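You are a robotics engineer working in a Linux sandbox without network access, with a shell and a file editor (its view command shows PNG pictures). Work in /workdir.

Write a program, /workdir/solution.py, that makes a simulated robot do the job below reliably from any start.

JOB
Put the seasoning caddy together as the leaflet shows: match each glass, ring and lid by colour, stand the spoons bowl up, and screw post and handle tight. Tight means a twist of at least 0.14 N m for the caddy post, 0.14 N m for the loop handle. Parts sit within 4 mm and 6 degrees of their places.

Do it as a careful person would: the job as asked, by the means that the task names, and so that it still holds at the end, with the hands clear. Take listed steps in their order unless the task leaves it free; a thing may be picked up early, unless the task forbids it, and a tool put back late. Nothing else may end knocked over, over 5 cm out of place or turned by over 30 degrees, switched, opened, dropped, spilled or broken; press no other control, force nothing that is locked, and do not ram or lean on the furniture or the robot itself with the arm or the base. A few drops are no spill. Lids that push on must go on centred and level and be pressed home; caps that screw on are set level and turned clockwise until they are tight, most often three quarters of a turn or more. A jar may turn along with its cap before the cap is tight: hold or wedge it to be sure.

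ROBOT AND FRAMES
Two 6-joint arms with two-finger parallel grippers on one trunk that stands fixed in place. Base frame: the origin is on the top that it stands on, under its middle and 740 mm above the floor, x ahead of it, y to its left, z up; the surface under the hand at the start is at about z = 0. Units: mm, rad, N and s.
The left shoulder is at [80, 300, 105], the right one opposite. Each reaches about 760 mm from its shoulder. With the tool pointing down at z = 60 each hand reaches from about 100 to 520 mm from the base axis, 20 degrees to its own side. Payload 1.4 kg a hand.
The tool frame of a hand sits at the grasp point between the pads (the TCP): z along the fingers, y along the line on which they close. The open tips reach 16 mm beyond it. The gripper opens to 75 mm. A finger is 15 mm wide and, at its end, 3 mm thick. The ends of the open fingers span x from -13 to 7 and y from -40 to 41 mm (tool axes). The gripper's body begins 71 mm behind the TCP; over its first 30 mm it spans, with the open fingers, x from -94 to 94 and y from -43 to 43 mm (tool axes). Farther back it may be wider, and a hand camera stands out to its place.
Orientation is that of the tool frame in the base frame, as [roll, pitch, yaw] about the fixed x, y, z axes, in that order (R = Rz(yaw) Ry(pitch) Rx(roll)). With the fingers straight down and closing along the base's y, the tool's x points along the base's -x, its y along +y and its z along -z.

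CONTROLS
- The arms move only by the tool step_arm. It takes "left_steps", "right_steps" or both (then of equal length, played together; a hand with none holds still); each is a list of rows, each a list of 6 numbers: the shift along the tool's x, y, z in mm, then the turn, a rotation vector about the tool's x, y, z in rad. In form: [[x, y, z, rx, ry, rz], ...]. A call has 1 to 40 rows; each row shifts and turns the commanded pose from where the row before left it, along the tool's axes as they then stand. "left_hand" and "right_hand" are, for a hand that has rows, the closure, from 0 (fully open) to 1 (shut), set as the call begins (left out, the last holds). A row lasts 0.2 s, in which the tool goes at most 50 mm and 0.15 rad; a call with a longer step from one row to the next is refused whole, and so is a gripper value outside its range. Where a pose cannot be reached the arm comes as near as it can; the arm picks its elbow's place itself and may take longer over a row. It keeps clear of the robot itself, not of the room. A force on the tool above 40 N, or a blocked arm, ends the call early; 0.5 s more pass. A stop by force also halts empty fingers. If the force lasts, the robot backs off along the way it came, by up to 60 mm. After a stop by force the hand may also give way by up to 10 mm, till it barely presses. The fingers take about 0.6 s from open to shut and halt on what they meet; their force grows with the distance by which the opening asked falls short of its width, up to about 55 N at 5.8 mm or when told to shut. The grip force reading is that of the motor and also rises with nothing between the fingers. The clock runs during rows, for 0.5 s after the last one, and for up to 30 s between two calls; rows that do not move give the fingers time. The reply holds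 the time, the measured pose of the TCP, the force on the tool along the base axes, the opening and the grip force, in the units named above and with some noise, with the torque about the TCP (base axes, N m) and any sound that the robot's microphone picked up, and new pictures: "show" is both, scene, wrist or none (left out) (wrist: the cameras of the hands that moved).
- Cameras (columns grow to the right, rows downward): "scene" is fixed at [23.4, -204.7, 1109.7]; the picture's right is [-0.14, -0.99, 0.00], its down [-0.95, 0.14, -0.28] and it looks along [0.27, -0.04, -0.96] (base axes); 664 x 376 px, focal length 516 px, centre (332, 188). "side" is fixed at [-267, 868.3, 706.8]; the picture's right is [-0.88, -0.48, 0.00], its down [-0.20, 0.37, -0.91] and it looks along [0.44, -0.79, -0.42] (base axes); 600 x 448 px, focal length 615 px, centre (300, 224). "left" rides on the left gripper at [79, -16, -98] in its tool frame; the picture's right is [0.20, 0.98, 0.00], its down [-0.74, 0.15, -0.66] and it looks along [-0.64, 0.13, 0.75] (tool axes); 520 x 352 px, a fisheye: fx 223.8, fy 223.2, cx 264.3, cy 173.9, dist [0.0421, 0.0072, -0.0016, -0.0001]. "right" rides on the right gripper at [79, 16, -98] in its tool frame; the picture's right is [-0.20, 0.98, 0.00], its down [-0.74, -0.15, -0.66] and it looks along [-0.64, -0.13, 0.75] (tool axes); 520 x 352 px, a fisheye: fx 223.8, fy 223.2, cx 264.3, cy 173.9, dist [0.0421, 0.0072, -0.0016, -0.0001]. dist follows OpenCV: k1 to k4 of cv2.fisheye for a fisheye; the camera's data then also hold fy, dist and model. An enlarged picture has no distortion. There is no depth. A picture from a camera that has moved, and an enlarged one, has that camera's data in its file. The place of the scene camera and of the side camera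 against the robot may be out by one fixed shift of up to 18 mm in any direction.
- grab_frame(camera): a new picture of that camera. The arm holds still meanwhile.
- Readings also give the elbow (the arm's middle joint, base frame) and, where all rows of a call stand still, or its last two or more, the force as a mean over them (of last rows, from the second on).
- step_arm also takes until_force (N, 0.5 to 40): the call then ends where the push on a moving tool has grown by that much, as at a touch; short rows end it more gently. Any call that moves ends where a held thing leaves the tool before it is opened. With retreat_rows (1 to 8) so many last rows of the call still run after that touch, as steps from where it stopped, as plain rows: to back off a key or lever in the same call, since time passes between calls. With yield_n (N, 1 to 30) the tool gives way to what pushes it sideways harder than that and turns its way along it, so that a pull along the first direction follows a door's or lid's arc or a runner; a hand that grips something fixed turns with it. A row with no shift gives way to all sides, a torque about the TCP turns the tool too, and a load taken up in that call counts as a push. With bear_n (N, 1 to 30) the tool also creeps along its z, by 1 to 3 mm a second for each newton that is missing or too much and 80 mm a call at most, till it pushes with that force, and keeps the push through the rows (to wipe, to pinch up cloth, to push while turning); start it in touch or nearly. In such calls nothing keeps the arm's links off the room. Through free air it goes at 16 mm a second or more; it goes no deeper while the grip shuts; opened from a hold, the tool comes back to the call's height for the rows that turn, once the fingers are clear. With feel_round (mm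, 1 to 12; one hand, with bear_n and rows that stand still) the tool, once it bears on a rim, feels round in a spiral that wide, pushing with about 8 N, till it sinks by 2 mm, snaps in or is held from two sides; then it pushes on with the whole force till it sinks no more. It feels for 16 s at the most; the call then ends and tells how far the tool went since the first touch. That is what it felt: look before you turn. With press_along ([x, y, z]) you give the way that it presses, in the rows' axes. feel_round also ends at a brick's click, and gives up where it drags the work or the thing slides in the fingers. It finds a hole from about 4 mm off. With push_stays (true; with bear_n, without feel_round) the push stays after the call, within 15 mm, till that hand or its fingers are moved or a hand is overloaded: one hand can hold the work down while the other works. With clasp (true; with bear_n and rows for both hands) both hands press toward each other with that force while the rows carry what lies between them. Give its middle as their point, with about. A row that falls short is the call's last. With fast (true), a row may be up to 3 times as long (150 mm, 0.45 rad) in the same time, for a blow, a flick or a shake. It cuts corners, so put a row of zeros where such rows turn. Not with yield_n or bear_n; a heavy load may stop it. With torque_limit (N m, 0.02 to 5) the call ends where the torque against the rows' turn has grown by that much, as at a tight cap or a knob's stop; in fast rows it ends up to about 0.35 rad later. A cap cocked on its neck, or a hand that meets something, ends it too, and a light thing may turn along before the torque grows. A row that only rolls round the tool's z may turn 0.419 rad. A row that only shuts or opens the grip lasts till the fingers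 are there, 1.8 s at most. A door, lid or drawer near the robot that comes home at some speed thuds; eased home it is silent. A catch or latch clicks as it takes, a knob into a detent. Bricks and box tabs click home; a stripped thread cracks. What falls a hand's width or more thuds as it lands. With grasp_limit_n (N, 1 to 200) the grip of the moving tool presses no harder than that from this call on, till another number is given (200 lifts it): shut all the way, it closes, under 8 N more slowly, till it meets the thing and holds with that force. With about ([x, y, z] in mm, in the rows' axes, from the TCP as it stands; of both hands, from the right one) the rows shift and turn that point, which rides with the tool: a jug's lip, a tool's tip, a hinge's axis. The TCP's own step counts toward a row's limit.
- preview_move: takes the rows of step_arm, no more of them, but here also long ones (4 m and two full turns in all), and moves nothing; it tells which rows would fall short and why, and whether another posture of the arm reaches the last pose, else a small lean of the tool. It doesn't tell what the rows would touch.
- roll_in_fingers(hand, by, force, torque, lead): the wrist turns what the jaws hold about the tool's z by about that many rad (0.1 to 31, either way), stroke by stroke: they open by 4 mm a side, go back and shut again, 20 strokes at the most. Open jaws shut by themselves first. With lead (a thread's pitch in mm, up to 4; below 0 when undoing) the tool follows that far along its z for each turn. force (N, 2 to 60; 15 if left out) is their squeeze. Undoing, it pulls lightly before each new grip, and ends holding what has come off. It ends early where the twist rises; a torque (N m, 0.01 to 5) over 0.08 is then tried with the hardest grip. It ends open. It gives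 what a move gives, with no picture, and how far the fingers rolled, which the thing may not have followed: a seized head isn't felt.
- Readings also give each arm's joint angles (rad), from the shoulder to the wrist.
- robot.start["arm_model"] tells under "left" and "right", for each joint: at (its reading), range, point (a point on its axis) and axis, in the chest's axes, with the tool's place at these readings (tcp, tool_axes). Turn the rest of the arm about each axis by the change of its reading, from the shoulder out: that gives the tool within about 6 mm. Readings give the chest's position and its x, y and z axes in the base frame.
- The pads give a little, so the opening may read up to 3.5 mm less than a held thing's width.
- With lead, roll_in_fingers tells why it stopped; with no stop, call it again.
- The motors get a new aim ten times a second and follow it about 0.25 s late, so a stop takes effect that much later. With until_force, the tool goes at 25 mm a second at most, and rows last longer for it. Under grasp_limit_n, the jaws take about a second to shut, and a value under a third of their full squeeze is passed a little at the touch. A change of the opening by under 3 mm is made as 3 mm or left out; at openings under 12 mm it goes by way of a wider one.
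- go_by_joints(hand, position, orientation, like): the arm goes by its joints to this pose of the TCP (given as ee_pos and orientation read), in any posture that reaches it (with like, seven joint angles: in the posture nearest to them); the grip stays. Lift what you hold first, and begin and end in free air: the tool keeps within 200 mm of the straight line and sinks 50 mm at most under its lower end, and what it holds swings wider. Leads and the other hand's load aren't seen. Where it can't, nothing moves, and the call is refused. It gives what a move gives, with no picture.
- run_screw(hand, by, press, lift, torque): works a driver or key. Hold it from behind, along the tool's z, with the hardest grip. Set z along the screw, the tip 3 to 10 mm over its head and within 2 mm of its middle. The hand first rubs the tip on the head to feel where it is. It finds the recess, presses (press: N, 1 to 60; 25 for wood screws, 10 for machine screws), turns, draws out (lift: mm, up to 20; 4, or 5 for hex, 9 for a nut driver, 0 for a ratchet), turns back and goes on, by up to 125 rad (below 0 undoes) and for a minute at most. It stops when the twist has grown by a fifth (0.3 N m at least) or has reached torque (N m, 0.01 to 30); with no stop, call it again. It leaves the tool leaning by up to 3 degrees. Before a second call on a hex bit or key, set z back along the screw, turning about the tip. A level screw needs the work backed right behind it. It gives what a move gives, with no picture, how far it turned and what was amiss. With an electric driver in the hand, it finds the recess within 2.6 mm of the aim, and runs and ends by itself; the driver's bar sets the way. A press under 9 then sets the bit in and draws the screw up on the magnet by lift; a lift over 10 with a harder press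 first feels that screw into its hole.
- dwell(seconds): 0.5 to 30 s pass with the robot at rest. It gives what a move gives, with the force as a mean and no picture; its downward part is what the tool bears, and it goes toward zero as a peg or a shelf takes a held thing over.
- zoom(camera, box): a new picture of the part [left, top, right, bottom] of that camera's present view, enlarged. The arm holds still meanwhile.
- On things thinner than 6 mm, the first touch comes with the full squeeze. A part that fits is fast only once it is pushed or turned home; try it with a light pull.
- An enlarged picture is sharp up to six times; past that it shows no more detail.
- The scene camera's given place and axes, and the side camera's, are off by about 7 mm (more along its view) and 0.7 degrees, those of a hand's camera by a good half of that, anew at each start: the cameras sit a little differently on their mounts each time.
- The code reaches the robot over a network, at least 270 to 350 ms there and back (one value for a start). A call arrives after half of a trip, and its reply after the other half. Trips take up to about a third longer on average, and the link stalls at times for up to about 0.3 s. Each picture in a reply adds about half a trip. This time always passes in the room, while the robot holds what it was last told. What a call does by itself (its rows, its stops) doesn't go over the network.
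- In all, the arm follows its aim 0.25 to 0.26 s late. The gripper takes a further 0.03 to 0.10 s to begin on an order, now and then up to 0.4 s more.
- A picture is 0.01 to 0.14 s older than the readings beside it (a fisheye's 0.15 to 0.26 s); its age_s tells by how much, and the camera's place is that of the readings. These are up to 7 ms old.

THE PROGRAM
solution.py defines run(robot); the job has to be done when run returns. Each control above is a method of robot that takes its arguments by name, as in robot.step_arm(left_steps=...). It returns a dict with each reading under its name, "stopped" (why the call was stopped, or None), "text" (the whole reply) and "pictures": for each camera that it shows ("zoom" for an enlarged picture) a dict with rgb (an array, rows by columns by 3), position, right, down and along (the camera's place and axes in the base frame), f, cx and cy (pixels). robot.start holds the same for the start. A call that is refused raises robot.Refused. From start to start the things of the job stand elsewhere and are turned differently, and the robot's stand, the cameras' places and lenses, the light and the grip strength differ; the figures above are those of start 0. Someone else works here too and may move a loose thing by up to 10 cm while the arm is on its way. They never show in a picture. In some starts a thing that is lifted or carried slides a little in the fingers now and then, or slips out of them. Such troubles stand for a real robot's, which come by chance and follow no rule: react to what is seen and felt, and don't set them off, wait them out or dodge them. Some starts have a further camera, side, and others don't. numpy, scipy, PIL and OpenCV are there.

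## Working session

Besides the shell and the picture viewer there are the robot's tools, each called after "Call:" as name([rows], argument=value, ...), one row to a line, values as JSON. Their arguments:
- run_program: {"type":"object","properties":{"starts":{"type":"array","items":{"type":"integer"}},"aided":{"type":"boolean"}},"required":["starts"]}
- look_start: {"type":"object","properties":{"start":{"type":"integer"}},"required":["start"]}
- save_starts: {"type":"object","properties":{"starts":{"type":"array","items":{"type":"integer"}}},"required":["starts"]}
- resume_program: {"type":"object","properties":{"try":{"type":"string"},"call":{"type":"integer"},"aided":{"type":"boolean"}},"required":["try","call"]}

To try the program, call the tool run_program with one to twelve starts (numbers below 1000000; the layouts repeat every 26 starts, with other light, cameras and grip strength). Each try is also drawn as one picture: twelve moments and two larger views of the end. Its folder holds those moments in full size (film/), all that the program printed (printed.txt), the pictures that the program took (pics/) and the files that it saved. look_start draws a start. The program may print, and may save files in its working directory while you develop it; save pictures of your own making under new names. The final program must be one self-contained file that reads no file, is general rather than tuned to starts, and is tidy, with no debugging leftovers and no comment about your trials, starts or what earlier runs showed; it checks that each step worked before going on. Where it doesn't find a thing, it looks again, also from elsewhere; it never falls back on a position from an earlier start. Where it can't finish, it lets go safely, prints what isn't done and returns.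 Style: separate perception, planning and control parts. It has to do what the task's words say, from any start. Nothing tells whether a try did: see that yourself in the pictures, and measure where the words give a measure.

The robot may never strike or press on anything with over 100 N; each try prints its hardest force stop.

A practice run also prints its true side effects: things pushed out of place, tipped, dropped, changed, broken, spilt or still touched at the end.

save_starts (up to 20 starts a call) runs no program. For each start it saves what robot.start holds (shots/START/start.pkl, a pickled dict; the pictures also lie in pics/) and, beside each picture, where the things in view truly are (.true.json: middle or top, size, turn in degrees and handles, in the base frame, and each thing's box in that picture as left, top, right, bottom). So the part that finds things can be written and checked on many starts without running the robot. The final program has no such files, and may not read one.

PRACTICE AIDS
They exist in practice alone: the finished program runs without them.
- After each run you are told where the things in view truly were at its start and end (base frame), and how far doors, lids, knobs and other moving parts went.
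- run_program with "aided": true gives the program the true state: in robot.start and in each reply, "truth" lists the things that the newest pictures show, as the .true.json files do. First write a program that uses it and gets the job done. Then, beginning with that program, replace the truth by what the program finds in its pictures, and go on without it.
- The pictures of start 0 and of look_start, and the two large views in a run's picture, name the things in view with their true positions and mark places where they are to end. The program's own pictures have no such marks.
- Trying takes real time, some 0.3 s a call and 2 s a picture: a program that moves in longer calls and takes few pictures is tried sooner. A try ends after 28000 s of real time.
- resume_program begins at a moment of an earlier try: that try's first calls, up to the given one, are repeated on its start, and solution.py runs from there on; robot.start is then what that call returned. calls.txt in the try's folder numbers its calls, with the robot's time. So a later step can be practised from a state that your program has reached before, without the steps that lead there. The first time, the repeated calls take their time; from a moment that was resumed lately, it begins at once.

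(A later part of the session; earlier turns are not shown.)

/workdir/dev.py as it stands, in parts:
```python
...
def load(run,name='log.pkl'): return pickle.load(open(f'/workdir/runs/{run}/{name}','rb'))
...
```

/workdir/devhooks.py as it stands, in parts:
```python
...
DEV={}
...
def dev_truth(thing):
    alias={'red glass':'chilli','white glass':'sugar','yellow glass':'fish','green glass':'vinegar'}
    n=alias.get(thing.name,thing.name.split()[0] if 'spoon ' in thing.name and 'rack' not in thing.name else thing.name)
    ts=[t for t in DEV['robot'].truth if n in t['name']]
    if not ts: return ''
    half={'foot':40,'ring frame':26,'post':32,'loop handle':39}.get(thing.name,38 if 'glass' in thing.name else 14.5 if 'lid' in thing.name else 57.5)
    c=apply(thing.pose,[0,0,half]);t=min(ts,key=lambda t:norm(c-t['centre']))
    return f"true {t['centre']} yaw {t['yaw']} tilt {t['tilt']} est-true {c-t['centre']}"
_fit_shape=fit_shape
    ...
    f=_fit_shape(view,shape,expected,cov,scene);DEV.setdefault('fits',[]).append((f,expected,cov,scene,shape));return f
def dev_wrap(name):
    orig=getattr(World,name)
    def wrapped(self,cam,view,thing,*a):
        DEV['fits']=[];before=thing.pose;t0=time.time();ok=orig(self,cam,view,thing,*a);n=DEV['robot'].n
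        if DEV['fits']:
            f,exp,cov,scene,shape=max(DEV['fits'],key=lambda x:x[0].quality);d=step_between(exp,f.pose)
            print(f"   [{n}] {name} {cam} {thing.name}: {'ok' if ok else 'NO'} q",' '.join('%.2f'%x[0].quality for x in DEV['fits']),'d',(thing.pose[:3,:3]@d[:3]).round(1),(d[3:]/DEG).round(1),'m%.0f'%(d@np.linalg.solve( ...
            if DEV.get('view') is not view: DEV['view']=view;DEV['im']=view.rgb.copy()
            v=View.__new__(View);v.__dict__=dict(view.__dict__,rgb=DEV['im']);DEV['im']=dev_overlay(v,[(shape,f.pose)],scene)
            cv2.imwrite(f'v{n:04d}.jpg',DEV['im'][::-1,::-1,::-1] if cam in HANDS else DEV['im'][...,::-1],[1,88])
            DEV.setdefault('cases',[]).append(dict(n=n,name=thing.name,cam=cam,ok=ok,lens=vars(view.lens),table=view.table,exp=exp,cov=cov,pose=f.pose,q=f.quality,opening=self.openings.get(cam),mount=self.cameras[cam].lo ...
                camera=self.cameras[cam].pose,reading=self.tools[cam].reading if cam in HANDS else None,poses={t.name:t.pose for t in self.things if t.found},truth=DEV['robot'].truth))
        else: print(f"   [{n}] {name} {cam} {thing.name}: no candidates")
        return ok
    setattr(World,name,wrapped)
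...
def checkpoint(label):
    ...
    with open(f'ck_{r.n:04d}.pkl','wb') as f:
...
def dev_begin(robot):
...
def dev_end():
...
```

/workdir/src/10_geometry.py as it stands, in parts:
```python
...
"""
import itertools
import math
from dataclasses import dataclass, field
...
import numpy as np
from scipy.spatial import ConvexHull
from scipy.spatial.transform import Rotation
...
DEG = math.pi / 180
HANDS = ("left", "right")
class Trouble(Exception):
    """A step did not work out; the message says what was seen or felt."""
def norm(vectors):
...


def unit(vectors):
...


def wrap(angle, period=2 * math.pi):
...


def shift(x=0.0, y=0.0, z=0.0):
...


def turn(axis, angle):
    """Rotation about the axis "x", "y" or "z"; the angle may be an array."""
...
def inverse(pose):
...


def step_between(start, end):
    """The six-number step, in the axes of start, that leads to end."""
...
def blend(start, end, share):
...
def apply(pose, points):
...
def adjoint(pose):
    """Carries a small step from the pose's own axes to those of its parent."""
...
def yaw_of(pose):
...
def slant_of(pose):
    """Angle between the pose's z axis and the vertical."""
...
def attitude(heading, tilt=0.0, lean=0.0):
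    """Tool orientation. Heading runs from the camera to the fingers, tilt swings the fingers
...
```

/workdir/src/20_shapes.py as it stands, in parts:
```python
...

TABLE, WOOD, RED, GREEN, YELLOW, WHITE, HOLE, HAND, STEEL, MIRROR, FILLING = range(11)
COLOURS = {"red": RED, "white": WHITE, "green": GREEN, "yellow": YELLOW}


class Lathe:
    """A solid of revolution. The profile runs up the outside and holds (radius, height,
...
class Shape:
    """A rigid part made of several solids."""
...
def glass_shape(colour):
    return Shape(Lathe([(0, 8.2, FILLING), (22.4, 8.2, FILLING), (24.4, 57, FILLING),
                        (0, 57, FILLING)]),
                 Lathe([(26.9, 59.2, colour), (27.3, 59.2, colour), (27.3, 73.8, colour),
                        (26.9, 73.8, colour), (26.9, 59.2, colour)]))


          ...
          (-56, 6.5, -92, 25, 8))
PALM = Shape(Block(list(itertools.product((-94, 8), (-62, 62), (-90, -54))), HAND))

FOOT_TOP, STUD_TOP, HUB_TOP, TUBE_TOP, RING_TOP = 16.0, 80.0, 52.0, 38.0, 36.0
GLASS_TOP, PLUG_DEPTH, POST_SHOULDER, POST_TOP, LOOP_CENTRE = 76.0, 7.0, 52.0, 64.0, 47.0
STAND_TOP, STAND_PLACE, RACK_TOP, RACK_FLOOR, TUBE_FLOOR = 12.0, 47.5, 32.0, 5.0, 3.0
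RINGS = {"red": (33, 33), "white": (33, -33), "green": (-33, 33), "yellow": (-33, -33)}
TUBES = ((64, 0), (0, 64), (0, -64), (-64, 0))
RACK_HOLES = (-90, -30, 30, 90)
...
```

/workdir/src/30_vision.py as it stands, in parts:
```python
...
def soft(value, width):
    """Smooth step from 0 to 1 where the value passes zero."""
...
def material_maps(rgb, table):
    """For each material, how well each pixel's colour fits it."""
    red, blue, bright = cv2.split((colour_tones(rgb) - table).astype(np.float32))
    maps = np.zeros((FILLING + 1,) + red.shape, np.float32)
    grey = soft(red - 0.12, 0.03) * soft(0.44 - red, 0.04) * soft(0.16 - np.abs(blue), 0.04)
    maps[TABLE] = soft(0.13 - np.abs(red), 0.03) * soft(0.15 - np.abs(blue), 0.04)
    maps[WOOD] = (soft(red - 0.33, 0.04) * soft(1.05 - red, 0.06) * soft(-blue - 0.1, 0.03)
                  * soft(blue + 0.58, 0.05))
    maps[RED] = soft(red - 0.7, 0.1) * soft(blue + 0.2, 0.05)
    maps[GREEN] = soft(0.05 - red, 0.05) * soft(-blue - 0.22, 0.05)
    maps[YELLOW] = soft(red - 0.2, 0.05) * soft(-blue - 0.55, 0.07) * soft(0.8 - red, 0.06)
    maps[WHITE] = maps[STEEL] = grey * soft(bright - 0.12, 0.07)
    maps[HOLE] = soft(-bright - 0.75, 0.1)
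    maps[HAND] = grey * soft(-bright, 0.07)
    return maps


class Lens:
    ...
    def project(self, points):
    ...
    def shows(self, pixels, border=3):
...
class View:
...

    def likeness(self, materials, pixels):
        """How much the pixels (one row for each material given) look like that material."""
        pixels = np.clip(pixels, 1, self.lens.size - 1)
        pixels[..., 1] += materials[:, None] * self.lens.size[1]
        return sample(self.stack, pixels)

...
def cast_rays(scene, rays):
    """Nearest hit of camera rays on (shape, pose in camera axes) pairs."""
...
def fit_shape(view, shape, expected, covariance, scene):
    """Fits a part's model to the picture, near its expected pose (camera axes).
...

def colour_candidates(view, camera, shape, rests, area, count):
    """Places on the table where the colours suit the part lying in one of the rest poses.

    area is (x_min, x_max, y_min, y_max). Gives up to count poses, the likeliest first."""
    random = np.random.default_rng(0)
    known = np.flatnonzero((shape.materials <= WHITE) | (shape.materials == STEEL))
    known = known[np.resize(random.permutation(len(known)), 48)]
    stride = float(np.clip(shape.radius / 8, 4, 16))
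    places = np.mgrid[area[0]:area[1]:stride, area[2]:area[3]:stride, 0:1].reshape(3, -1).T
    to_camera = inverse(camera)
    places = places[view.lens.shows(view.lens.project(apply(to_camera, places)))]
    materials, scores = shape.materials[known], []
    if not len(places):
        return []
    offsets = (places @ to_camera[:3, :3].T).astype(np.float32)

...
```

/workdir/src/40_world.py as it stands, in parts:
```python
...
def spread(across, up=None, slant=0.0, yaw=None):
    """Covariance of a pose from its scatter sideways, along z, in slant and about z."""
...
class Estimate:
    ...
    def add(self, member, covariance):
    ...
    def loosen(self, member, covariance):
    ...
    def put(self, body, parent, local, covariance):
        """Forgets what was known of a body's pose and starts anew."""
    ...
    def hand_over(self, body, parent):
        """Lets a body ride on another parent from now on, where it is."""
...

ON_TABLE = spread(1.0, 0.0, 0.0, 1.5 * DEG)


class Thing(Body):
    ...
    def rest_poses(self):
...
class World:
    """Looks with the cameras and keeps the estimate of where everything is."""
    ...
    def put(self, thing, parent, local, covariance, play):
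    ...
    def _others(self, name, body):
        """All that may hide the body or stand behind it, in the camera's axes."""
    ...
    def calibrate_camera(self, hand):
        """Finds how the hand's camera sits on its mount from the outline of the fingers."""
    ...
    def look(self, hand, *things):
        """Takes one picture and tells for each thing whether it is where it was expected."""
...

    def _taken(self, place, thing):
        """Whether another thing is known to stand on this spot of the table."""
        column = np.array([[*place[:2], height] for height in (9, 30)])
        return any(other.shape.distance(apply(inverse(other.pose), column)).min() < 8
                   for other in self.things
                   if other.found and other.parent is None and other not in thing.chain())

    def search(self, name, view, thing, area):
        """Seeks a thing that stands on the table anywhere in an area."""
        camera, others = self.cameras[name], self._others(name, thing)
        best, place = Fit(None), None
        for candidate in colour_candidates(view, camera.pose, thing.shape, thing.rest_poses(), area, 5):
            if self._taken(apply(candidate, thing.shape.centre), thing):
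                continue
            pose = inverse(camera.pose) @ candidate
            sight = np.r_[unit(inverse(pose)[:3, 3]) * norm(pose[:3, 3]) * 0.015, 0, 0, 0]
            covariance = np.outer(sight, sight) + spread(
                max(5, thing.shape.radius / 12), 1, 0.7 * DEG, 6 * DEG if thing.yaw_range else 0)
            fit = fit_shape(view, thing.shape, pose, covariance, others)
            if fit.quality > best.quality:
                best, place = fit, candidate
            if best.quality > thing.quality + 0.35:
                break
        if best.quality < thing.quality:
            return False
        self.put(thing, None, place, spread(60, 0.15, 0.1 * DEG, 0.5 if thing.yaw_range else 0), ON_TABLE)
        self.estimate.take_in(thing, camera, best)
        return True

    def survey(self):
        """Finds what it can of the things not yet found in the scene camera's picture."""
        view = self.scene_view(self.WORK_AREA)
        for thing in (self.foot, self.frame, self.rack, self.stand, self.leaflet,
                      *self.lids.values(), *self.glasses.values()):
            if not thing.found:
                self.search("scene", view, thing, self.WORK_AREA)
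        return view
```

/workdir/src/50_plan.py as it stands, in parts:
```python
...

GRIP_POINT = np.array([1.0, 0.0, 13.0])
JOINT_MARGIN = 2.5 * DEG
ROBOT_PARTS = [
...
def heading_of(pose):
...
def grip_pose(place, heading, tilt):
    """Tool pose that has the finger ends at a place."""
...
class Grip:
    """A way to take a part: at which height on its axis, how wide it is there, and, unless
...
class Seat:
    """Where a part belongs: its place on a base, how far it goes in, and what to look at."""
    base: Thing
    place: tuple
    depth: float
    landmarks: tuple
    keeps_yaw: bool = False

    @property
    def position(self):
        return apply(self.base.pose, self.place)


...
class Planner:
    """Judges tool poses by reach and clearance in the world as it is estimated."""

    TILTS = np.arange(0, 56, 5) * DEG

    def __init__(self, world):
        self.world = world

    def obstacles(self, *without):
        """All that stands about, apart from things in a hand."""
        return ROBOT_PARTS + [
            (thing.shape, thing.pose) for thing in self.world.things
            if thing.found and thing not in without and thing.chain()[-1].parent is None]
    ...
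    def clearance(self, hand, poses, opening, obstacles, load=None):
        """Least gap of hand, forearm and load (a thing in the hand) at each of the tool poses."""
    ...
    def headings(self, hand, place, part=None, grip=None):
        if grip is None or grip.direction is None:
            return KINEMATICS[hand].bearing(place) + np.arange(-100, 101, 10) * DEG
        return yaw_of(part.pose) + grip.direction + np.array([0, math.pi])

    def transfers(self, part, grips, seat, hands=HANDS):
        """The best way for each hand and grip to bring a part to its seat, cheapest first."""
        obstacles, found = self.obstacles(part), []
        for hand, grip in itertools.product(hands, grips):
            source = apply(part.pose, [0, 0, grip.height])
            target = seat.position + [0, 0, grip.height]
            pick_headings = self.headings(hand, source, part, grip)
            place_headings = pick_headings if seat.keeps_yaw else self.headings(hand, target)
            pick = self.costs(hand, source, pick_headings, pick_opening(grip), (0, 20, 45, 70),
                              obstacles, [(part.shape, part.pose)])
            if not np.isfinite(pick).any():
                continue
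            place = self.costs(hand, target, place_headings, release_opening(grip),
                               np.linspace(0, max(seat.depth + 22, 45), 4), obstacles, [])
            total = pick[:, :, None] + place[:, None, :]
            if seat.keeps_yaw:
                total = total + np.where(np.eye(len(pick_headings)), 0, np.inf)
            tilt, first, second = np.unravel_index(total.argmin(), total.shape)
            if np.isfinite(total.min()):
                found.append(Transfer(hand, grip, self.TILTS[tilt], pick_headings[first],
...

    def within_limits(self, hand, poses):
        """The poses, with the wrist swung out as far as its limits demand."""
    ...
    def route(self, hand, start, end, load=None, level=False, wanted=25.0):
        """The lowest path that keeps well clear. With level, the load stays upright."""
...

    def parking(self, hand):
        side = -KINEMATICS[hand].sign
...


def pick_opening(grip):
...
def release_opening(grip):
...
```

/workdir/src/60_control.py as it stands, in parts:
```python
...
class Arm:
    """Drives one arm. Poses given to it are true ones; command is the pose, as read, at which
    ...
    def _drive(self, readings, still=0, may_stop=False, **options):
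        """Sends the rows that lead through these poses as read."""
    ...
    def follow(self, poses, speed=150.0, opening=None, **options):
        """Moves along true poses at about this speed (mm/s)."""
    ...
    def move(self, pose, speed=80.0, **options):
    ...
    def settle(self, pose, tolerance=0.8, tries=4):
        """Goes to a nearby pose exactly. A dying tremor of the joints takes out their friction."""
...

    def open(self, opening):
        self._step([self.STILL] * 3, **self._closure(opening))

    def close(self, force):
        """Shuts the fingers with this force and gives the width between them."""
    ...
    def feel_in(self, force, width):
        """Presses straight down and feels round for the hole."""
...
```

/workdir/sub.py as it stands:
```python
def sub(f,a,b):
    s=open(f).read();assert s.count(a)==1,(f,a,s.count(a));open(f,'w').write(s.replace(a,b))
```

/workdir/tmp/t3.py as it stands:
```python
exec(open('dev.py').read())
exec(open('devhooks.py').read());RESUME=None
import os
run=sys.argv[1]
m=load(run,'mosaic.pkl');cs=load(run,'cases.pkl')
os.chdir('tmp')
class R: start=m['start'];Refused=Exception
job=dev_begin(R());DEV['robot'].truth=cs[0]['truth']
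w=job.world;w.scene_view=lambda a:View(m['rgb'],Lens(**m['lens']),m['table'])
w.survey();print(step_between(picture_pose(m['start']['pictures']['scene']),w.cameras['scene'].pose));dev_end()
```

```bash
cd /workdir && python3 - <<'E'
from sub import sub
sub('src/20_shapes.py','''TABLE, WOOD, RED, GREEN, YELLOW, WHITE, HOLE, HAND, STEEL, MIRROR, FILLING = range(11)
COLOURS = {"red": RED, "white": WHITE, "green": GREEN, "yellow": YELLOW}
''','''# Materials; from STEEL on their colour is too changeable to vouch for an edge.
(TABLE, WOOD, RED, GREEN, YELLOW, WHITE, HOLE, HAND,
 STEEL, CHILLI, SUGAR, VINEGAR, FISH_SAUCE, MIRROR) = MATERIALS = range(14)
COLOURS = {"red": RED, "white": WHITE, "green": GREEN, "yellow": YELLOW}
FILLINGS = {RED: CHILLI, WHITE: SUGAR, GREEN: VINEGAR, YELLOW: FISH_SAUCE}
''')
sub('src/20_shapes.py','''    return Shape(Lathe([(0, 8.2, FILLING), (22.4, 8.2, FILLING), (24.4, 57, FILLING),
                        (0, 57, FILLING)]),
''','''    filling = FILLINGS[colour]
    return Shape(Lathe([(0, 8.2, filling), (22.4, 8.2, filling), (24.4, 57, filling),
                        (0, 57, filling)]),
''')
sub('src/30_vision.py','np.zeros((FILLING + 1,) + red.shape','np.zeros((len(MATERIALS),) + red.shape')
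sub('src/30_vision.py','''    maps[WHITE] = maps[STEEL] = grey * soft(bright - 0.12, 0.07)
''','''    maps[WHITE] = maps[STEEL] = maps[SUGAR] = grey * soft(bright - 0.12, 0.07)
    maps[CHILLI] = soft(red - 0.55, 0.05) * soft(-blue - 0.31, 0.03) * soft(-bright - 0.15, 0.07)
    maps[VINEGAR] = soft(0.33 - red, 0.04) * soft(red + 0.15, 0.06) * soft(-blue - 0.2, 0.04)
    maps[FISH_SAUCE] = (soft(red - 0.34, 0.02) * soft(1.0 - red, 0.06) * soft(blue + 0.31, 0.03)
                        * soft(-bright, 0.07))
''')
s=open('src/30_vision.py').read()
s=s[:s.index('def colour_candidates')]+'''def colour_agreement(view, shape, pose, scene):
    """How well the colours in the picture suit a part at this pose (camera axes), 0 to 1."""
    rays = apply(pose, shape.points)
    pixels = view.lens.project(rays)
    depth, materials = cast_rays([(shape, pose)], rays)
    seen = (view.lens.shows(pixels) & (depth < cast_rays(scene, rays)[0])
            & ~np.isin(materials, (HOLE, MIRROR)))
    return view.likeness(materials[seen], pixels[seen, None]).mean() if seen.any() else 0.0


def colour_candidates(view, camera, shape, rests, area, count):
    """Places where the colours suit the part lying in one of the rest poses.

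    area is (x_min, x_max, y_min, y_max). Gives up to count poses, the likeliest first."""
    random = np.random.default_rng(0)
    known = np.flatnonzero(~np.isin(shape.materials, (HOLE, MIRROR)))
    known = known[np.resize(random.permutation(len(known)), 48)]
'''+s[s.index('    stride = float(np.clip(shape.radius / 8'):]
open('src/30_vision.py','w').write(s)
sub('src/30_vision.py','''    def likeness(self, materials, pixels):
''','''    def without(self, scene):
        """A copy that is blind to the colours of these (shape, pose in camera axes) pairs."""
        keep = np.ones(self.rgb.shape[:2], np.uint8)
        for shape, pose in scene:
            points = apply(pose, shape.points * 1.1 - shape.centre * 0.1)
            if points[:, 2].min() > 20:
                cv2.fillConvexPoly(keep, cv2.convexHull(self.lens.project(points).astype(np.int32)), 0)
        view = copy.copy(self)
        view.stack = self.stack * np.tile(keep, (len(MATERIALS), 1))
        return view

    def likeness(self, materials, pixels):
''')
sub('src/10_geometry.py','import itertools\n','import copy\nimport itertools\n')
s=open('src/40_world.py').read()
s=s[:s.index('    def _taken')]+'''    def search(self, name, view, thing, area):
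        """Seeks a thing that stands anywhere in an area of the table."""
        camera, others = self.cameras[name], self._others(name, thing)
        fresh = view.without([(shape, pose) for shape, pose in others
                              if shape is not PALM and shape.materials[0] != HAND])
        best, best_score, place = None, thing.quality + 0.3, None
        for candidate in colour_candidates(fresh, camera.pose, thing.shape, thing.rest_poses(), area, 4):
            pose = inverse(camera.pose) @ candidate
            sight = np.r_[inverse(pose)[:3, 3] * 0.008, 0, 0, 0]
            covariance = np.outer(sight, sight) + spread(
                max(5, thing.shape.radius / 10), 1, 0.5 * DEG, 7 * DEG if thing.yaw_range else 0)
            fit = fit_shape(view, thing.shape, pose, covariance, others)
            score = fit.quality + min(colour_agreement(fresh, thing.shape, fit.pose, others), 0.5)
            if fit.quality > thing.quality and score > best_score:
                best, best_score, place = fit, score, candidate
            if best_score > 1.2:
                break
        if best is None:
            return False
'''+s[s.index('        self.put(thing, None, place, spread(60'):]
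open('src/40_world.py','w').write(s)
sub('devhooks.py','''def dev_wrap(name):''','''_ca=colour_agreement
def colour_agreement(*a):
    v=_ca(*a);DEV.setdefault('cas',[]).append(v);return v
_print=print
def print(*a):
    with open('log.txt','a') as f: _print(*a,file=f)
def dev_wrap(name):''')
sub('devhooks.py',"DEV['fits']=[];before","DEV['fits']=[];DEV['cas']=[];before")
sub('devhooks.py',"for x in DEV['fits']),'d'","for x in DEV['fits']),*(['c',np.array(DEV['cas'])] if DEV['cas'] else []),'d'")
sub('devhooks.py','''return f"true {t['centre']} yaw {t['yaw']} tilt {t['tilt']} est-true {c-t['centre']}"''','''return f"T{np.array(t['centre']).astype(int)} y{t['yaw']:.0f} t{t['tilt']:.0f} err{(c-t['centre']).round(1)}"''')
E
sed -i "s/^run=sys.argv\[1\]/run=sys.argv[1];print=_print/" tmp/t3.py
for s in 0 1 2 3 5 8; do python3 tmp/t3.py 010_start$s | sed 's/ d \[.*\] m/ m/; s/slant 0.0//; s/   \[0\] search scene//; s/T\[.*err/err/' | tr '\n' ';' ; echo; echo; done
```

```text
 foot: ok q 0.83 c [0.95] m5  err[-10.9 -30.2  -0. ]; ring frame: ok q 0.87 c [0.87] m1  err[ -9.6 -29.    0. ]; spoon rack: ok q 0.95 c [0.93] m1  ; stand: ok q 0.83 c [0.82] m2  ; leaflet: ok q 0.08 0.85 c [0.62 0.88] m7  ; red lid: ok q 1.00 c [0.93] m1  err[ -9.9 -31.3  -0.5]; white lid: ok q 1.00 c [0.93] m1  err[ -8.5 -30.2  -0.5]; green lid: ok q 1.00 c [0.99] m1  err[ -8.1 -29.8  -0.5]; yellow lid: ok q 1.00 c [0.92] m0  err[ -5.8 -28.1  -0.5]; red glass: ok q 0.83 c [0.48] m2  err[ -8.3 -27.6   0. ]; white glass: ok q 0.86 c [0.74] m5  err[ -7.9 -25.2   0. ]; green glass: ok q 0.78 c [0.64] m2  err[ -6.9 -24.2   0. ]; yellow glass: ok q 0.67 0.65 0.65 0.64 c [0.38 0.39 0.38 0.39] m4  err[ -4.  -23.6   0. ];[ 4.39  1.84  7.82  0.01 -0.01  0.01];real time 4;

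 foot: ok q 0.86 c [0.91] m1  err[ 0.5 14.9  0. ]; ring frame: ok q 0.85 c [0.83] m0  err[-0.2 15.2 -0. ]; spoon rack: ok q 0.84 c [0.84] m8  ; stand: ok q 0.89 c [0.8] m2  ; leaflet: ok q 0.87 c [0.88] m1  ; red lid: ok q 1.00 c [0.92] m0  err[ 2.7 -4.7 -0.5]; white lid: ok q 1.00 c [0.93] m1  err[ 1.8 -5.4 -0.5]; green lid: ok q 1.00 c [0.96] m0  err[ 1.7 -5.6 -0.5]; yellow lid: ok q 1.00 c [0.91] m1  err[-1.4 -3.7 -0.5]; red glass: ok q 0.68 0.70 0.27 0.69 c [0.34 0.34 0.05 0.34] m21  err[ 2.3 -2.4  0. ]; white glass: ok q 0.17 0.18 0.74 c [0.76 0.74 0.62] m2  err[ 2.7 -1.6  0. ]; green glass: ok q 0.86 c [0.52] m0  err[ 3.2 -1.6  0. ]; yellow glass: ok q 0.45 0.39 0.43 0.45 c [0.32 0.32 0.32 0.34] m34  err[ 3.7 -3.4  0. ];[-0.61 -3.49 -3.04 -0.01  0.01 -0.  ];real time 5;

 foot: ok q 0.88 c [0.96] m1  err[2.  6.2 0. ]; ring frame: ok q 0.87 c [0.85] m3  err[-2.4  1.9  0. ]; spoon rack: ok q 0.94 c [0.94] m3  ; stand: ok q 0.98 c [0.74] m5  ; leaflet: ok q 0.79 c [0.89] m7  ; red lid: ok q 1.00 c [0.94] m1  err[-6.  -6.8 -0.5]; white lid: ok q 1.00 c [0.93] m0  err[-6.7 -5.2 -0.5]; green lid: ok q 1.00 c [0.98] m1  err[-5.6 -6.  -0.5]; yellow lid: ok q 0.60 0.60 0.60 0.60 c [0.56 0.56 0.56 0.56] m0  err[-4.6 -3.5 -0.5]; red glass: ok q 0.83 c [0.49] m8  err[-7.1 -0.3  0. ]; white glass: ok q 0.79 c [0.82] m5  err[-5.4  3.   0. ]; green glass: ok q 0.75 c [0.67] m2  err[-3.7  5.4  0. ]; yellow glass: ok q 0.57 0.60 0.58 0.57 c [0.37 0.38 0.37 0.37] m43  err[-1.   4.8  0. ];[-1.79  4.42 25.32  0.    0.01 -0.  ];real time 4;

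 foot: ok q 0.86 c [0.95] m1  err[15.7 -6.9 -0. ]; ring frame: ok q 0.91 c [0.81] m1  err[ 13.2 -10.4   0. ]; spoon rack: ok q 0.89 c [0.89] m3  ; stand: ok q 0.71 c [0.74] m3  ; leaflet: ok q 0.80 c [0.86] m18  ; red lid: ok q 1.00 c [0.9] m0  err[ 19.3 -16.3  -0.5]; white lid: ok q 1.00 c [0.92] m1  err[ 19.4 -16.7  -0.5]; green lid: ok q 0.69 0.69 0.69 0.53 c [0.71 0.7  0.7  0.26] m1  err[ 18.5 -16.1  -0.5]; yellow lid: ok q 1.00 c [0.91] m1  err[ 19.4 -13.4  -0.5]; red glass: ok q 0.81 c [0.43] m3  err[ 19.2 -12.7   0. ]; white glass: ok q 0.82 c [0.77] m5  err[ 19.9 -11.    0. ]; green glass: ok q 0.64 0.62 0.64 0.64 c [0.55 0.55 0.55 0.55] m0  err[ 18.8 -10.7   0. ]; yellow glass: ok q 0.80 c [0.41] m2  err[ 19.5 -12.9   0. ];[3.63 1.5  6.72 0.   0.   0.  ];real time 5;

 foot: ok q 0.79 c [0.93] m1  err[-21.5   3.9  -0. ]; ring frame: ok q 0.89 c [0.74] m4  err[-20.7  -7.    0. ]; spoon rack: ok q 0.90 c [0.8] m2  ; stand: ok q 0.97 c [0.7] m11  ; leaflet: ok q 0.99 c [0.88] m5  ; red lid: ok q 1.00 c [0.9] m0  err[-21.5 -16.7  -0.5]; white lid: ok q 1.00 c [0.91] m0  err[-21.9 -16.   -0.5]; green lid: ok q 1.00 c [0.95] m0  err[-23.8 -15.6  -0.5]; yellow lid: ok q 1.00 c [0.81] m0  err[-24.2 -12.1  -0.5]; red glass: ok q 0.52 0.53 0.51 0.66 c [0.33 0.33 0.33 0.29] m42  err[-21.6 -13.3  -0. ]; white glass: ok q 0.68 0.29 0.50 0.12 c [0.57 0.62 0.11 0.2 ] m3  err[-21.4 -12.8   0. ]; green glass: ok q 0.57 0.60 0.64 0.60 c [0.49 0.5  0.49 0.49] m23  err[-21.2 -14.4  -0. ]; yellow glass: ok q 0.73 0.74 0.76 0.09 c [0.33 0.33 0.33 0.06] m27  err[-20.9 -14.9   0. ];[ 1.1  -2.37  7.38 -0.01 -0.01  0.  ];real time 5;

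 foot: ok q 0.83 c [0.97] m1  err[ 11.2 -16.   -0. ]; ring frame: ok q 0.90 c [0.85] m2  err[ 11.  -19.8   0. ]; spoon rack: ok q 0.94 c [0.92] m4  ; stand: ok q 0.96 c [0.83] m3  ; leaflet: ok q 0.75 c [0.86] m6  ; red lid: ok q 1.00 c [0.92] m1  err[  7.1 -26.6  -0.5]; white lid: ok q 1.00 c [0.91] m0  err[  7.1 -25.9  -0.5]; green lid: ok q 1.00 c [0.98] m0  err[  7.4 -24.4  -0.5]; yellow lid: ok q 1.00 c [0.87] m0  err[ 12.3 -23.   -0.5]; red glass: ok q 0.82 c [0.46] m3  err[  8.  -22.6   0. ]; white glass: ok q 0.30 0.87 c [0.66 0.7 ] m5  err[  9.1 -18.9   0. ]; green glass: ok q 0.71 c [0.57] m1  err[ 10.4 -18.1   0. ]; yellow glass: ok q 0.51 0.51 0.53 0.18 c [0.39 0.39 0.4  0.15] m33  err[ 13.6 -17.4  -0. ];[-1.04  0.26  7.43  0.    0.   -0.  ];real time 4;
```

```bash
cd /workdir && python3 - <<'E'
from sub import sub
sub('src/40_world.py','''        fresh = view.without([(shape, pose) for shape, pose in others
                              if shape is not PALM and shape.materials[0] != HAND])
''','''        fresh = view.without([other for other in others if other[0].materials[0] != HAND])
''')
sub('src/40_world.py','''                self.search("scene", view, thing, self.WORK_AREA)
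        return view
''','''                self.search("scene", view, thing, self.WORK_AREA)
        if self.stand.found and not self.post.found:
            far = math.copysign(STAND_PLACE, self.stand.pose[0, 0])
            for thing, place in ((self.post, -far), (self.handle, far)):
                self.put(thing, self.stand, shift(place, 0, STAND_TOP) @ turn("z", math.pi / 2),
                         spread(2.5, 0.4, 0.3 * DEG, 3 * DEG if thing.yaw_range else 0), ON_TABLE)
        if self.rack.found and not self.spoons[0].found:
            for spoon, place in zip(self.spoons, RACK_HOLES):
                self.put(spoon, self.rack, shift(place, 0, RACK_FLOOR) @ turn("z", math.pi / 2),
                         spread(1.5, 0.4, 3 * DEG, 6 * DEG), IN_HOLE)
        return view

    # ---- gripping and letting go ------------------------------------------------------

    def gripped(self, hand, thing, aligns):
        """The fingers have shut on a thing: it is now midway between them and along their pads.
        With aligns, they have also turned it square to themselves."""
        tool = self.tools[hand]
        local = inverse(tool.pose) @ thing.pose
        axis = unit(local[:3, 2] * [1, 0, 1])
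        pinch = apply(local, [0, 0, (GRIP_POINT - local[:3, 3]) @ local[:3, 2]]) * [1, 0, 1]
        origin = pinch - axis * ((GRIP_POINT - local[:3, 3]) @ local[:3, 2])
        axes = np.c_[np.cross([0, 1, 0], axis), [0, 1, 0], axis]
        yaw = yaw_of(axes.T @ local[:3, :3])
        local[:3, :3], local[:3, 3] = axes, origin
        local = local @ turn("z", round(yaw / (math.pi / 2)) * math.pi / 2 if aligns else yaw)
        carry = adjoint(inverse(local) @ shift(*pinch))
        known, play = (carry @ np.diag(np.square(scatter)) @ carry.T + spread(0, yaw=yaw_scatter)
                       for scatter, yaw_scatter in (
                           ([0.8, 0.3, 0.8, 0.5 * DEG, 1.5 * DEG, 0], 1.5 * DEG * bool(thing.yaw_range)),
                           ([0.8, 0.1, 1.2, 0.3 * DEG, 1.5 * DEG, 0], 0.5 * DEG * bool(thing.yaw_range))))
        self.put(thing, tool, local, known, play)
        tool.payload = thing.mass

    def let_go(self, hand, thing, base, play):
        """The fingers have opened: the thing now rests on a base (None: the table)."""
        self.estimate.hand_over(thing, base)
        self.tools[hand].payload, thing.play = 0.0, play
''')
sub('src/40_world.py','''ON_TABLE = spread(1.0, 0.0, 0.0, 1.5 * DEG)
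''','''ON_TABLE = spread(1.0, 0.0, 0.0, 1.5 * DEG)
IN_HOLE = spread(0.3, 0.3, 0.6 * DEG, 2 * DEG)
''')
sub('src/50_plan.py','''GRIP_POINT = np.array([1.0, 0.0, 13.0])
''','')
sub('src/20_shapes.py','''PALM = Shape(''','''GRIP_POINT = np.array([1.0, 0.0, 13.0])
PALM = Shape(''')
sub('src/50_plan.py','''    landmarks: tuple
    keeps_yaw: bool = False
''','''    landmarks: tuple
    tolerance: float = 0.7
    keeps_yaw: bool = False
    sweep: float = 0.0
    drop: float = 0.0
''')
sub('src/50_plan.py','''            target = seat.position + [0, 0, grip.height]
''','''            target = seat.position + [0, 0, grip.height + seat.drop]
''')
sub('src/50_plan.py','''                               np.linspace(0, max(seat.depth + 22, 45), 4), obstacles, [])
''','''                               np.linspace(0, max(seat.depth - seat.drop + 22, 40), 4), obstacles, [])
            span = round(seat.sweep / self.HEADING_STEP)
            place = maximum_filter1d(place, span + 1, mode="constant", cval=np.inf, origin=span // 2)
''')
sub('src/50_plan.py','''    TILTS = np.arange(0, 56, 5) * DEG
''','''    TILTS, HEADING_STEP = np.arange(0, 56, 5) * DEG, 10 * DEG
''')
sub('src/50_plan.py','''np.arange(-100, 101, 10) * DEG''','''np.arange(-10, 11) * self.HEADING_STEP''')
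sub('src/10_geometry.py','from scipy.spatial import','from scipy.ndimage import maximum_filter1d\nfrom scipy.spatial import')
sub('src/50_plan.py','''    def parking(self''','''    def lookout(self, hand, pose, distance, load=None):
        """A clear pose drawn back from this one, from which the camera sees the same place."""
        shares = np.array([0.7, 0.5, 0.3, 0.0])
        poses = self.within_limits(hand, shift(z=distance * (1 - 0.7 * shares)) @ pose
                                   @ shift(z=-distance * shares))
        gap = self.clearance(hand, poses, 75.0, self.obstacles(), load)
        return poses[np.minimum(gap, 25).argmax()]

    def parking(self''')
E
python3 -c "
import numpy as np
from scipy.ndimage import maximum_filter1d as m
a=np.zeros(12);a[3]=1
for span in (0,3,4): print(m(a,span+1,mode='constant',cval=np.inf,origin=span//2))"
cat > src/70_job.py <<'E'


# ======================================================================================
# The job
# ======================================================================================

@dataclass
class Step:
    """One part to fit: how it may be gripped and how hard, and where it goes."""
    part: Thing
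    grips: tuple
    squeeze: float
    seat: Seat


class Job:
    def __init__(self, robot):
        self.robot, self.world = robot, World(robot)
        self.planner = Planner(self.world)
        self.arms = {hand: Arm(robot, self.world, hand) for hand in HANDS}
        self.parked = set()

    def steps(self):
        world = self.world
        foot, frame = world.foot, world.frame
        yield Step(frame, (Grip(43.5, 27),), 45,
                   Seat(foot, (0, 0, FOOT_TOP), STUD_TOP - FOOT_TOP, (foot,), keeps_yaw=True))
        yield Step(world.post, (Grip(30, 22),), 45,
                   Seat(foot, (0, 0, FOOT_TOP + HUB_TOP), 12, (frame, foot), sweep=60 * DEG))
        order = ("yellow", "white", "green", "red")
        for colour in order:
            yield Step(world.glasses[colour], (Grip(58, 54),), 35,
                       Seat(frame, (*RINGS[colour], 0), RING_TOP, (frame, foot), 1.2))
        for colour in order:
            glass = world.glasses[colour]
            yield Step(world.lids[colour], (Grip(22, 19),), 30,
                       Seat(glass, (0, 0, GLASS_TOP - PLUG_DEPTH), PLUG_DEPTH, (frame, glass)))
        yield Step(world.handle, (Grip(43, 58, math.pi / 2), Grip(43, 9, 0.0)), 45,
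                   Seat(world.post, (0, 0, POST_SHOULDER), 12, (frame, world.post), sweep=90 * DEG))
        for spoon, tube in zip(world.spoons, TUBES):
            yield Step(spoon, (Grip(62, 8.7, 0.0),), 25,
                       Seat(frame, (*tube, TUBE_FLOOR), TUBE_TOP - TUBE_FLOOR, (frame,), drop=18))

    # ---- getting about ----------------------------------------------------------------

    def clear_view(self):
        """Lifts both hands from where they start and swings them out of the scene camera's view."""
        for hand, arm in self.arms.items():
            start = arm.pose
            raised = self.planner.within_limits(hand, shift(z=30) @ start)
            high = shift(*start[:2, 3], 230) @ attitude(heading_of(start), 25 * DEG)
            arm.follow([raised, *self.planner.route(hand, self.planner.within_limits(hand, high),
                                                    self.planner.parking(hand))])
            self.world.calibrate_camera(hand)
            self.parked.add(hand)

    def park(self, arm):
        if arm.hand not in self.parked:
            arm.follow(self.planner.route(arm.hand, arm.pose, self.planner.parking(arm.hand), arm.load))
            self.parked.add(arm.hand)

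    def travel(self, arm, pose):
        for other in self.arms.values():
            if other is not arm:
                self.park(other)
        self.parked.discard(arm.hand)
        level = arm.load in self.world.glasses.values()
        arm.follow(self.planner.route(arm.hand, arm.pose, pose, arm.load, level), 90 if level else 150)

    # ---- taking a part ----------------------------------------------------------------

    def plan(self, step):
        transfers = self.planner.transfers(step.part, step.grips, step.seat)
        print("plan", step.part.name, [(t.hand, t.grip.height, t.grip.width, round(t.tilt / DEG), round(t.pick_heading / DEG), round(t.place_heading / DEG), round(t.cost, 1)) for t in transfers])
        if not transfers:
            raise Trouble(f"no hand can bring the {step.part.name} to its place")
        return transfers[0]

    def take(self, step, transfer):
        part, grip, arm = step.part, transfer.grip, self.arms[transfer.hand]
        top = part.shape.points[:, 2].max() - grip.height
        holder = [] if part.parent is None else [part.parent]

        def gripping(lift=0.0):
            heading = transfer.pick_heading
            if grip.direction is not None:
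                heading += wrap(yaw_of(part.pose) + grip.direction - heading, math.pi)
            return shift(z=lift) @ grip_pose(apply(part.pose, [0, 0, grip.height]), heading, transfer.tilt)

        self.travel(arm, self.planner.lookout(arm.hand, gripping(top), 80))
        arm.open(pick_opening(grip))
        if not self.world.look(arm.hand, *holder, part)[-1]:
            raise Trouble(f"the {part.name} is not where it was")
        self.travel(arm, self.planner.within_limits(arm.hand, gripping(top + 14)))
        if not self.world.look(arm.hand, *holder, part)[-1]:
            raise Trouble(f"the {part.name} is not where it was")
        arm.settle(self.planner.within_limits(arm.hand, gripping(top + 8)), 1.5)
        arm.lower(gripping())
        print("grip error", step_between(gripping(), arm.pose))
        width = arm.close(step.squeeze)
        print("width", width, arm.reply[f"{arm.hand}_finger_force"])
        if not -4.5 < width - grip.width < 3:
            raise Trouble(f"the fingers shut to {width:.0f} mm on the {part.name}")
        self.world.gripped(arm.hand, part, aligns=grip.direction is not None)
        arm.load = part
        arm.move(shift(z=40) @ arm.pose, 50)
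        if not self.world.look(arm.hand, part)[0]:
            raise Trouble(f"the {part.name} is not seen in the hand")

    # ---- fitting a part ---------------------------------------------------------------

    @staticmethod
    def holding(arm, seat, heading, height):
        """Tool pose that holds the load upright, this far over its seat."""
        tool = inverse(arm.load.local)
        return shift(*seat.position + [0, 0, height]) @ turn("z", heading - heading_of(tool)) @ tool

    def inspect(self, arm, seat, part):
        seen = self.world.look(arm.hand, *seat.landmarks, part)
        if not any(seen[:-1]):
            raise Trouble(f"the {seat.base.name} is not where it was")
        if not seen[-1]:
            raise Trouble(f"the {part.name} is not where it should be")
        offset = part.pose[:3, 3] - seat.position
        print("offset", offset, "slant %.1f" % (slant_of(part.pose) / DEG), "force", arm.force)
        return offset

    def line_up(self, arm, seat, heading):
        self.travel(arm, self.holding(arm, seat, heading, seat.depth + 22))
        self.inspect(arm, seat, arm.load)
        for _ in range(4):
            arm.settle(self.holding(arm, seat, heading, seat.depth + 4), seat.tolerance)
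            if norm(self.inspect(arm, seat, arm.load)[:2]) < 1.3 * seat.tolerance:
                break

    def push_to(self, arm, seat, heading, height):
        """Lowers the load to a height over its seat; gives how much it falls short."""
        arm.move(self.holding(arm, seat, heading, height - 3), 25)
        short = arm.load.pose[2, 3] - seat.position[2] - height
        print("push to", height, "short %.1f" % short, "force", arm.force, "lag", arm.tool.reading[:3, 3] - arm.command[:3, 3])
        return short

    def insert(self, arm, seat, heading):
        self.line_up(arm, seat, heading)
        entered = max(seat.depth - 9, seat.drop)
        if self.push_to(arm, seat, heading, entered) > 3:
            arm.feel_in(8, 4)
            print(arm.reply["text"])
        self.push_to(arm, seat, heading, seat.drop or -2)
        self.inspect(arm, seat, arm.load)

    def release(self, arm, step, transfer):
        part, seat = step.part, step.seat
        arm.relax()
        arm.open(release_opening(transfer.grip))
        arm.load = None
        self.world.let_go(arm.hand, part, seat.base, IN_HOLE)
        part.local = shift(z=-seat.drop) @ part.local
        self.world.estimate.loosen(part, spread(0.7, 1.0, 1.5 * DEG, 3 * DEG * bool(part.yaw_range)))
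        top = part.shape.points[:, 2].max() - transfer.grip.height - seat.drop
        arm.follow(self.planner.within_limits(arm.hand, shift(z=np.linspace(5, top + 22, 5)) @ arm.pose), 50)
        self.inspect(arm, seat, part)
E
python3 - <<'E'
from sub import sub
sub('/workdir/src/60_control.py','''    def open(self, opening):''','''    def lower(self, pose):
        """Goes down to a pose, ready to stop at a touch, and makes up for the arm's trailing."""
        self.move(pose, 25.0, until_force=14)
        trailing = self.pose[2, 3] - pose[2, 3]
        if trailing > 0.8:
            self._drive([shift(z=-min(trailing, 5)) @ self.command])

    def relax(self):
        """Stops pushing on whatever the tool is touching."""
        self._drive([blend(self.command, self.tool.reading, 0.7)], still=1)

    def open(self, opening):''')
E
cat > exp/e1.py <<'E'
def run(robot):
    job=dev_begin(robot)
    try:
        job.clear_view();job.world.survey()
        steps=list(job.steps())
        for k,step in enumerate(steps[:2]):
            checkpoint(step.part.name)
            t=job.plan(step);arm=job.arms[t.hand];job.take(step,t)
            if k==1:
                job.line_up(arm,step.seat,t.place_heading);job.dev=t;checkpoint('over stud');break
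            job.insert(arm,step.seat,t.place_heading);job.release(arm,step,t)
    except Exception: print(traceback.format_exc())
    finally: dev_end()
E
python3 build.py dev exp/e1.py
```

```text
[0. 0. 0. 1. 0. 0. 0. 0. 0. 0. 0. 0.]
[inf inf inf  1.  1.  1.  1.  0.  0.  0.  0.  0.]
[inf inf inf inf  1.  1.  1.  1.  0.  0.  0.  0.]
1785 lines
```

Call:
run_program(starts=[3], aided=true)

```text
start 3: the program ran to its end; ended at 152 s after 59 calls; force stops 0; side effects: caddy post is still touched; picture: runs/011_start3/film.png
truly, at the start (base frame, mm): caddy foot middle [385.0, 2.0, 40.0], turned -104.0 degrees; chilli flakes glass middle [439.0, -155.0, 38.0], turned -110.0 degrees; red lid middle [454.0, -249.0, 15.0], turned -111.0 degrees; seasoning spoon middle [308.0, -436.0, 63.0], turned -76.0 degrees; sugar glass middle [345.0, -175.0, 38.0], turned -104.0 degrees; white lid middle [353.0, -262.0, 15.0], turned -71.0 degrees; seasoning spoon middle [367.0, -421.0, 63.0], turned -76.0 degrees; fish sauce glass middle [134.0, 101.0, 38.0], turned -73.0 degrees; yellow lid middle [214.0, 248.0, 15.0], turned -82.0 degrees; seasoning spoon middle [425.0, -407.0, 63.0], turned -76.0 degrees; vinegar glass middle [247.0, -156.0, 38.0], turned -106.0 degrees; green lid middle [183.0, -258.0, 15.0], turned -92.0 degrees; seasoning spoon middle [483.0, -392.0, 63.0], turned -76.0 degrees; ring frame middle [400.0, 219.0, 26.0], turned -84.0 degrees; caddy post middle [375.0, 396.0, 44.0], turned -63.0 degrees; loop handle middle [459.0, 439.0, 51.0], turned -63.0 degrees
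truly, at the end (base frame, mm): caddy foot middle [385.0, 2.0, 40.0], turned -104.0 degrees; chilli flakes glass middle [439.0, -155.0, 38.0], turned -110.0 degrees; red lid middle [454.0, -249.0, 15.0], turned -111.0 degrees; seasoning spoon middle [308.0, -436.0, 63.0], turned -76.0 degrees; sugar glass middle [345.0, -175.0, 38.0], turned -104.0 degrees; white lid middle [353.0, -262.0, 15.0], turned -71.0 degrees; seasoning spoon middle [367.0, -421.0, 63.0], turned -76.0 degrees; fish sauce glass middle [134.0, 101.0, 38.0], turned -73.0 degrees; yellow lid middle [214.0, 248.0, 15.0], turned -82.0 degrees; seasoning spoon middle [425.0, -407.0, 63.0], turned -76.0 degrees; vinegar glass middle [247.0, -156.0, 38.0], turned -106.0 degrees; green lid middle [183.0, -258.0, 15.0], turned -92.0 degrees; seasoning spoon middle [483.0, -392.0, 63.0], turned -76.0 degrees; ring frame middle [385.0, 2.0, 42.0], turned -79.0 degrees; caddy post middle [384.0, 2.0, 117.0], turned -92.0 degrees; loop handle middle [458.0, 439.0, 51.0], turned -63.0 degrees
```

```bash
cd /workdir && cat > lg.sh <<'E'
#!/bin/bash
# lg.sh [run dir pattern]: compact log
d=$(ls -d runs/*${1}* | tail -1); echo $d
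grep -v "search scene .*: ok" $d/log.txt | sed -E 's/ +/ /g; s/\[ /[/g; s/ \]/]/g; s/measure //; s/ok q/q/'
E
chmod +x lg.sh; ./lg.sh
```

```text
runs/011_start3
== checkpoint ring frame at call 9, clock 14.3, real 32
plan ring frame [('left', 43.5, 27, 25, -35, -35, np.float64(7.3)), ('right', 43.5, 27, 45, 45, 45, np.float64(10.2))]
 [12] left ring frame: q 0.87 d [-11.9 14. 0.8] [0.9 -1.2 -1.7] m3 slant 0.0 T[400 219 26] y-84 t0 err[5.3 -4.2 -0.]
 [14] left ring frame: q 0.91 d [-0.8 -0.3 -0.2] [0.1 -0.1 0.] m0 slant 0.0 T[400 219 26] y-84 t0 err[4.2 -5.8 -0.]
grip error [-0.93 -0.7 0.04 -0. -0.01 0.]
width 24.6 46.2
 [20] left ring frame: q 0.91 d [-0.4 0.2 -0.4] [0. 0.2 4.4] m8 slant 2.0 T[393 219 55] y-79 t2 err[4.5 -4.5 0.6]
 [22] left foot: q 0.90 d [-3.5 -4.3 0.5] [-0.6 0.1 0.2] m3 slant 0.0 T[385 2 40] y-104 t0 err[0.4 -2. -0.]
 [22] left ring frame: q 0.89 d [-0.1 -0.1 -0.] [-0.1 0.1 0.] m0 slant 1.2 T[385 8 128] y-79 t1 err[1.9 -1.8 -0.6]
offset [1.08 6.51 85.43] slant 1.2 force [1.3 -1.5 0.3]
 [27] left foot: q 0.93 d [0.6 0.4 0.5] [-0.1 0.2 0.] m2 slant 0.0 T[385 2 40] y-104 t0 err[1.2 -1.9 0.]
 [27] left ring frame: q 0.90 d [0.3 -0.2 0.1] [-0.4 -0.3 0.1] m0 slant 0.2 T[382 2 111] y-79 t1 err[2.7 -1.5 -1.]
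offset [-1.41 0.44 68.02] slant 0.2 force [-1.2 0.4 -1.8]
 [32] left foot: q 0.87 d [-0.1 0.3 -0.1] [-0.1 0.2 0.1] m1 slant 0.1 T[385 2 40] y-104 t0 err[1.2 -2.1 0.]
 [32] left ring frame: q 0.91 d [0.2 -0.2 0.] [-0.3 -0.2 0.1] m0 slant 0.2 T[384 2 111] y-79 t1 err[2.8 -1.7 -1.1]
offset [0.69 0.36 67.9] slant 0.2 force [-0.1 -0.5 -1.7]
push to 55.0 short -3.0 force [1.3 -1.3 -1.] lag [0.8 -0.24 0.09]
push to -2 short 4.3 force [0.4 0.4 -1.1] lag [0.33 -0.29 7.23]
 [35] left foot: q 0.86 d [0.1 0.1 -0.1] [-0. 0.3 0.1] m1 slant 0.1 T[385 2 40] y-104 t0 err[1.2 -2.5 0.]
 [35] left ring frame: q 0.91 d [0.1 -0.1 -0.] [-0.2 -0.1 0.1] m0 slant 0.6 T[385 2 46] y-79 t1 err[2. -2.7 -1.4]
offset [1.01 -0.3 2.59] slant 0.6 force [0.4 0.4 -1.1]
 [39] left foot: q 0.89 d [0.5 0. 0.4] [-0.2 -0.1 0.] m1 slant 0.1 T[385 2 40] y-104 t0 err[1. -3. 0.]
 [39] left ring frame: q 0.89 d [-2. 2.1 -3.8] [0.6 0.8 0.2] m16 slant 0.2 T[385 2 42] y-79 t0 err[2.1 -3.7 1.2]
offset [2.3 -1.83 1.21] slant 0.2 force [0.6 -0.5 0.1]
== checkpoint post at call 39, clock 98.3, real 188
plan post [('left', 30, 22, 25, 16, -13, np.float64(3.7))]
 [42] left stand: q 0.95 d [1.7 8.2 2.4] [0.3 -0.4 -1.6] m10 slant 0.0 
 [42] left post: q 0.74 d [-1.5 -1.1 0.] [0. -0.3 0.1] m1 slant 0.2 T[375 396 44] y-63 t0 err[-3.3 0.1 -0.]
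 [44] left stand: q 0.97 d [-0.2 0.7 -1.] [0.3 -0.1 -0.1] m2 slant 0.1 
 [44] left post: q 0.82 d [-0.2 0.3 -0.] [0. -0.3 -0.1] m1 slant 0.4 T[375 396 44] y-63 t0 err[-3.8 -0.7 -0.]
grip error [-1.41 -0.71 0.03 0. -0.01 0.]
width 20.5 42.3
 [51] left post: q 0.72 d [0.1 -0.2 0.2] [0. 0.2 -0.1] m0 slant 1.3 T[371 395 77] y-62 t2 err[-2.8 -1.3 0.4]
 [53] left ring frame: q 0.90 d [-2.8 -1.7 -1.] [0.1 0.1 -0.3] m3 slant 0.3 T[385 2 42] y-79 t0 err[-3.1 -2.6 1.1]
 [53] left foot: q 0.89 d [1.4 -1.8 1.8] [-0. -0.1 0.] m7 slant 0.1 T[385 2 40] y-104 t0 err[-4.4 -2.5 0.]
 [53] left post: q 0.87 d [-0.7 0.2 0.3] [0.8 -0. -0.] m1 slant 0.8 T[383 9 135] y-91 t1 err[-2.7 -1.9 -0.1]
offset [-0.8 7.87 34.83] slant 0.8 force [0.5 1. -1.5]
 [57] left ring frame: q 0.88 d [0.9 0.7 0.] [-0. -0. 0.1] m1 slant 0.3 T[385 2 42] y-79 t0 err[-3.4 -2.7 -0.1]
 [57] left foot: q 0.95 d [0.3 0.2 0.4] [0. 0.1 0.] m1 slant 0.1 T[385 2 40] y-104 t0 err[-4.2 -2.7 0.]
 [57] left post: q 0.84 d [-0.5 0. 0.1] [0.7 0.1 -0.1] m1 slant 0.1 T[383 1 116] y-91 t0 err[-3. -2.3 -0.1]
offset [-0.87 -0.64 15.92] slant 0.1 force [1. -0.6 -0.7]
 [59] left ring frame: q 0.87 d [0.5 0.4 -0.3] [-0. 0. 0.1] m0 slant 0.3 T[385 2 42] y-79 t0 err[-3.7 -2.8 -0.4]
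 [59] left foot: q 0.95 d [0.2 0.1 0.1] [0. 0.2 -0.] m1 slant 0.1 T[385 2 40] y-104 t0 err[-4.3 -3. 0.]
 [59] left post: q 0.82 d [-0.4 0. 0.] [0.7 0.1 -0.1] m1 slant 0.1 T[384 2 117] y-92 t1 err[-3.5 -2.9 -0.7]
offset [-0.23 0.15 16.24] slant 0.1 force [0.4 0.2 -0.6]
== checkpoint over stud at call 59, clock 150.9, real 273
real time 273
```

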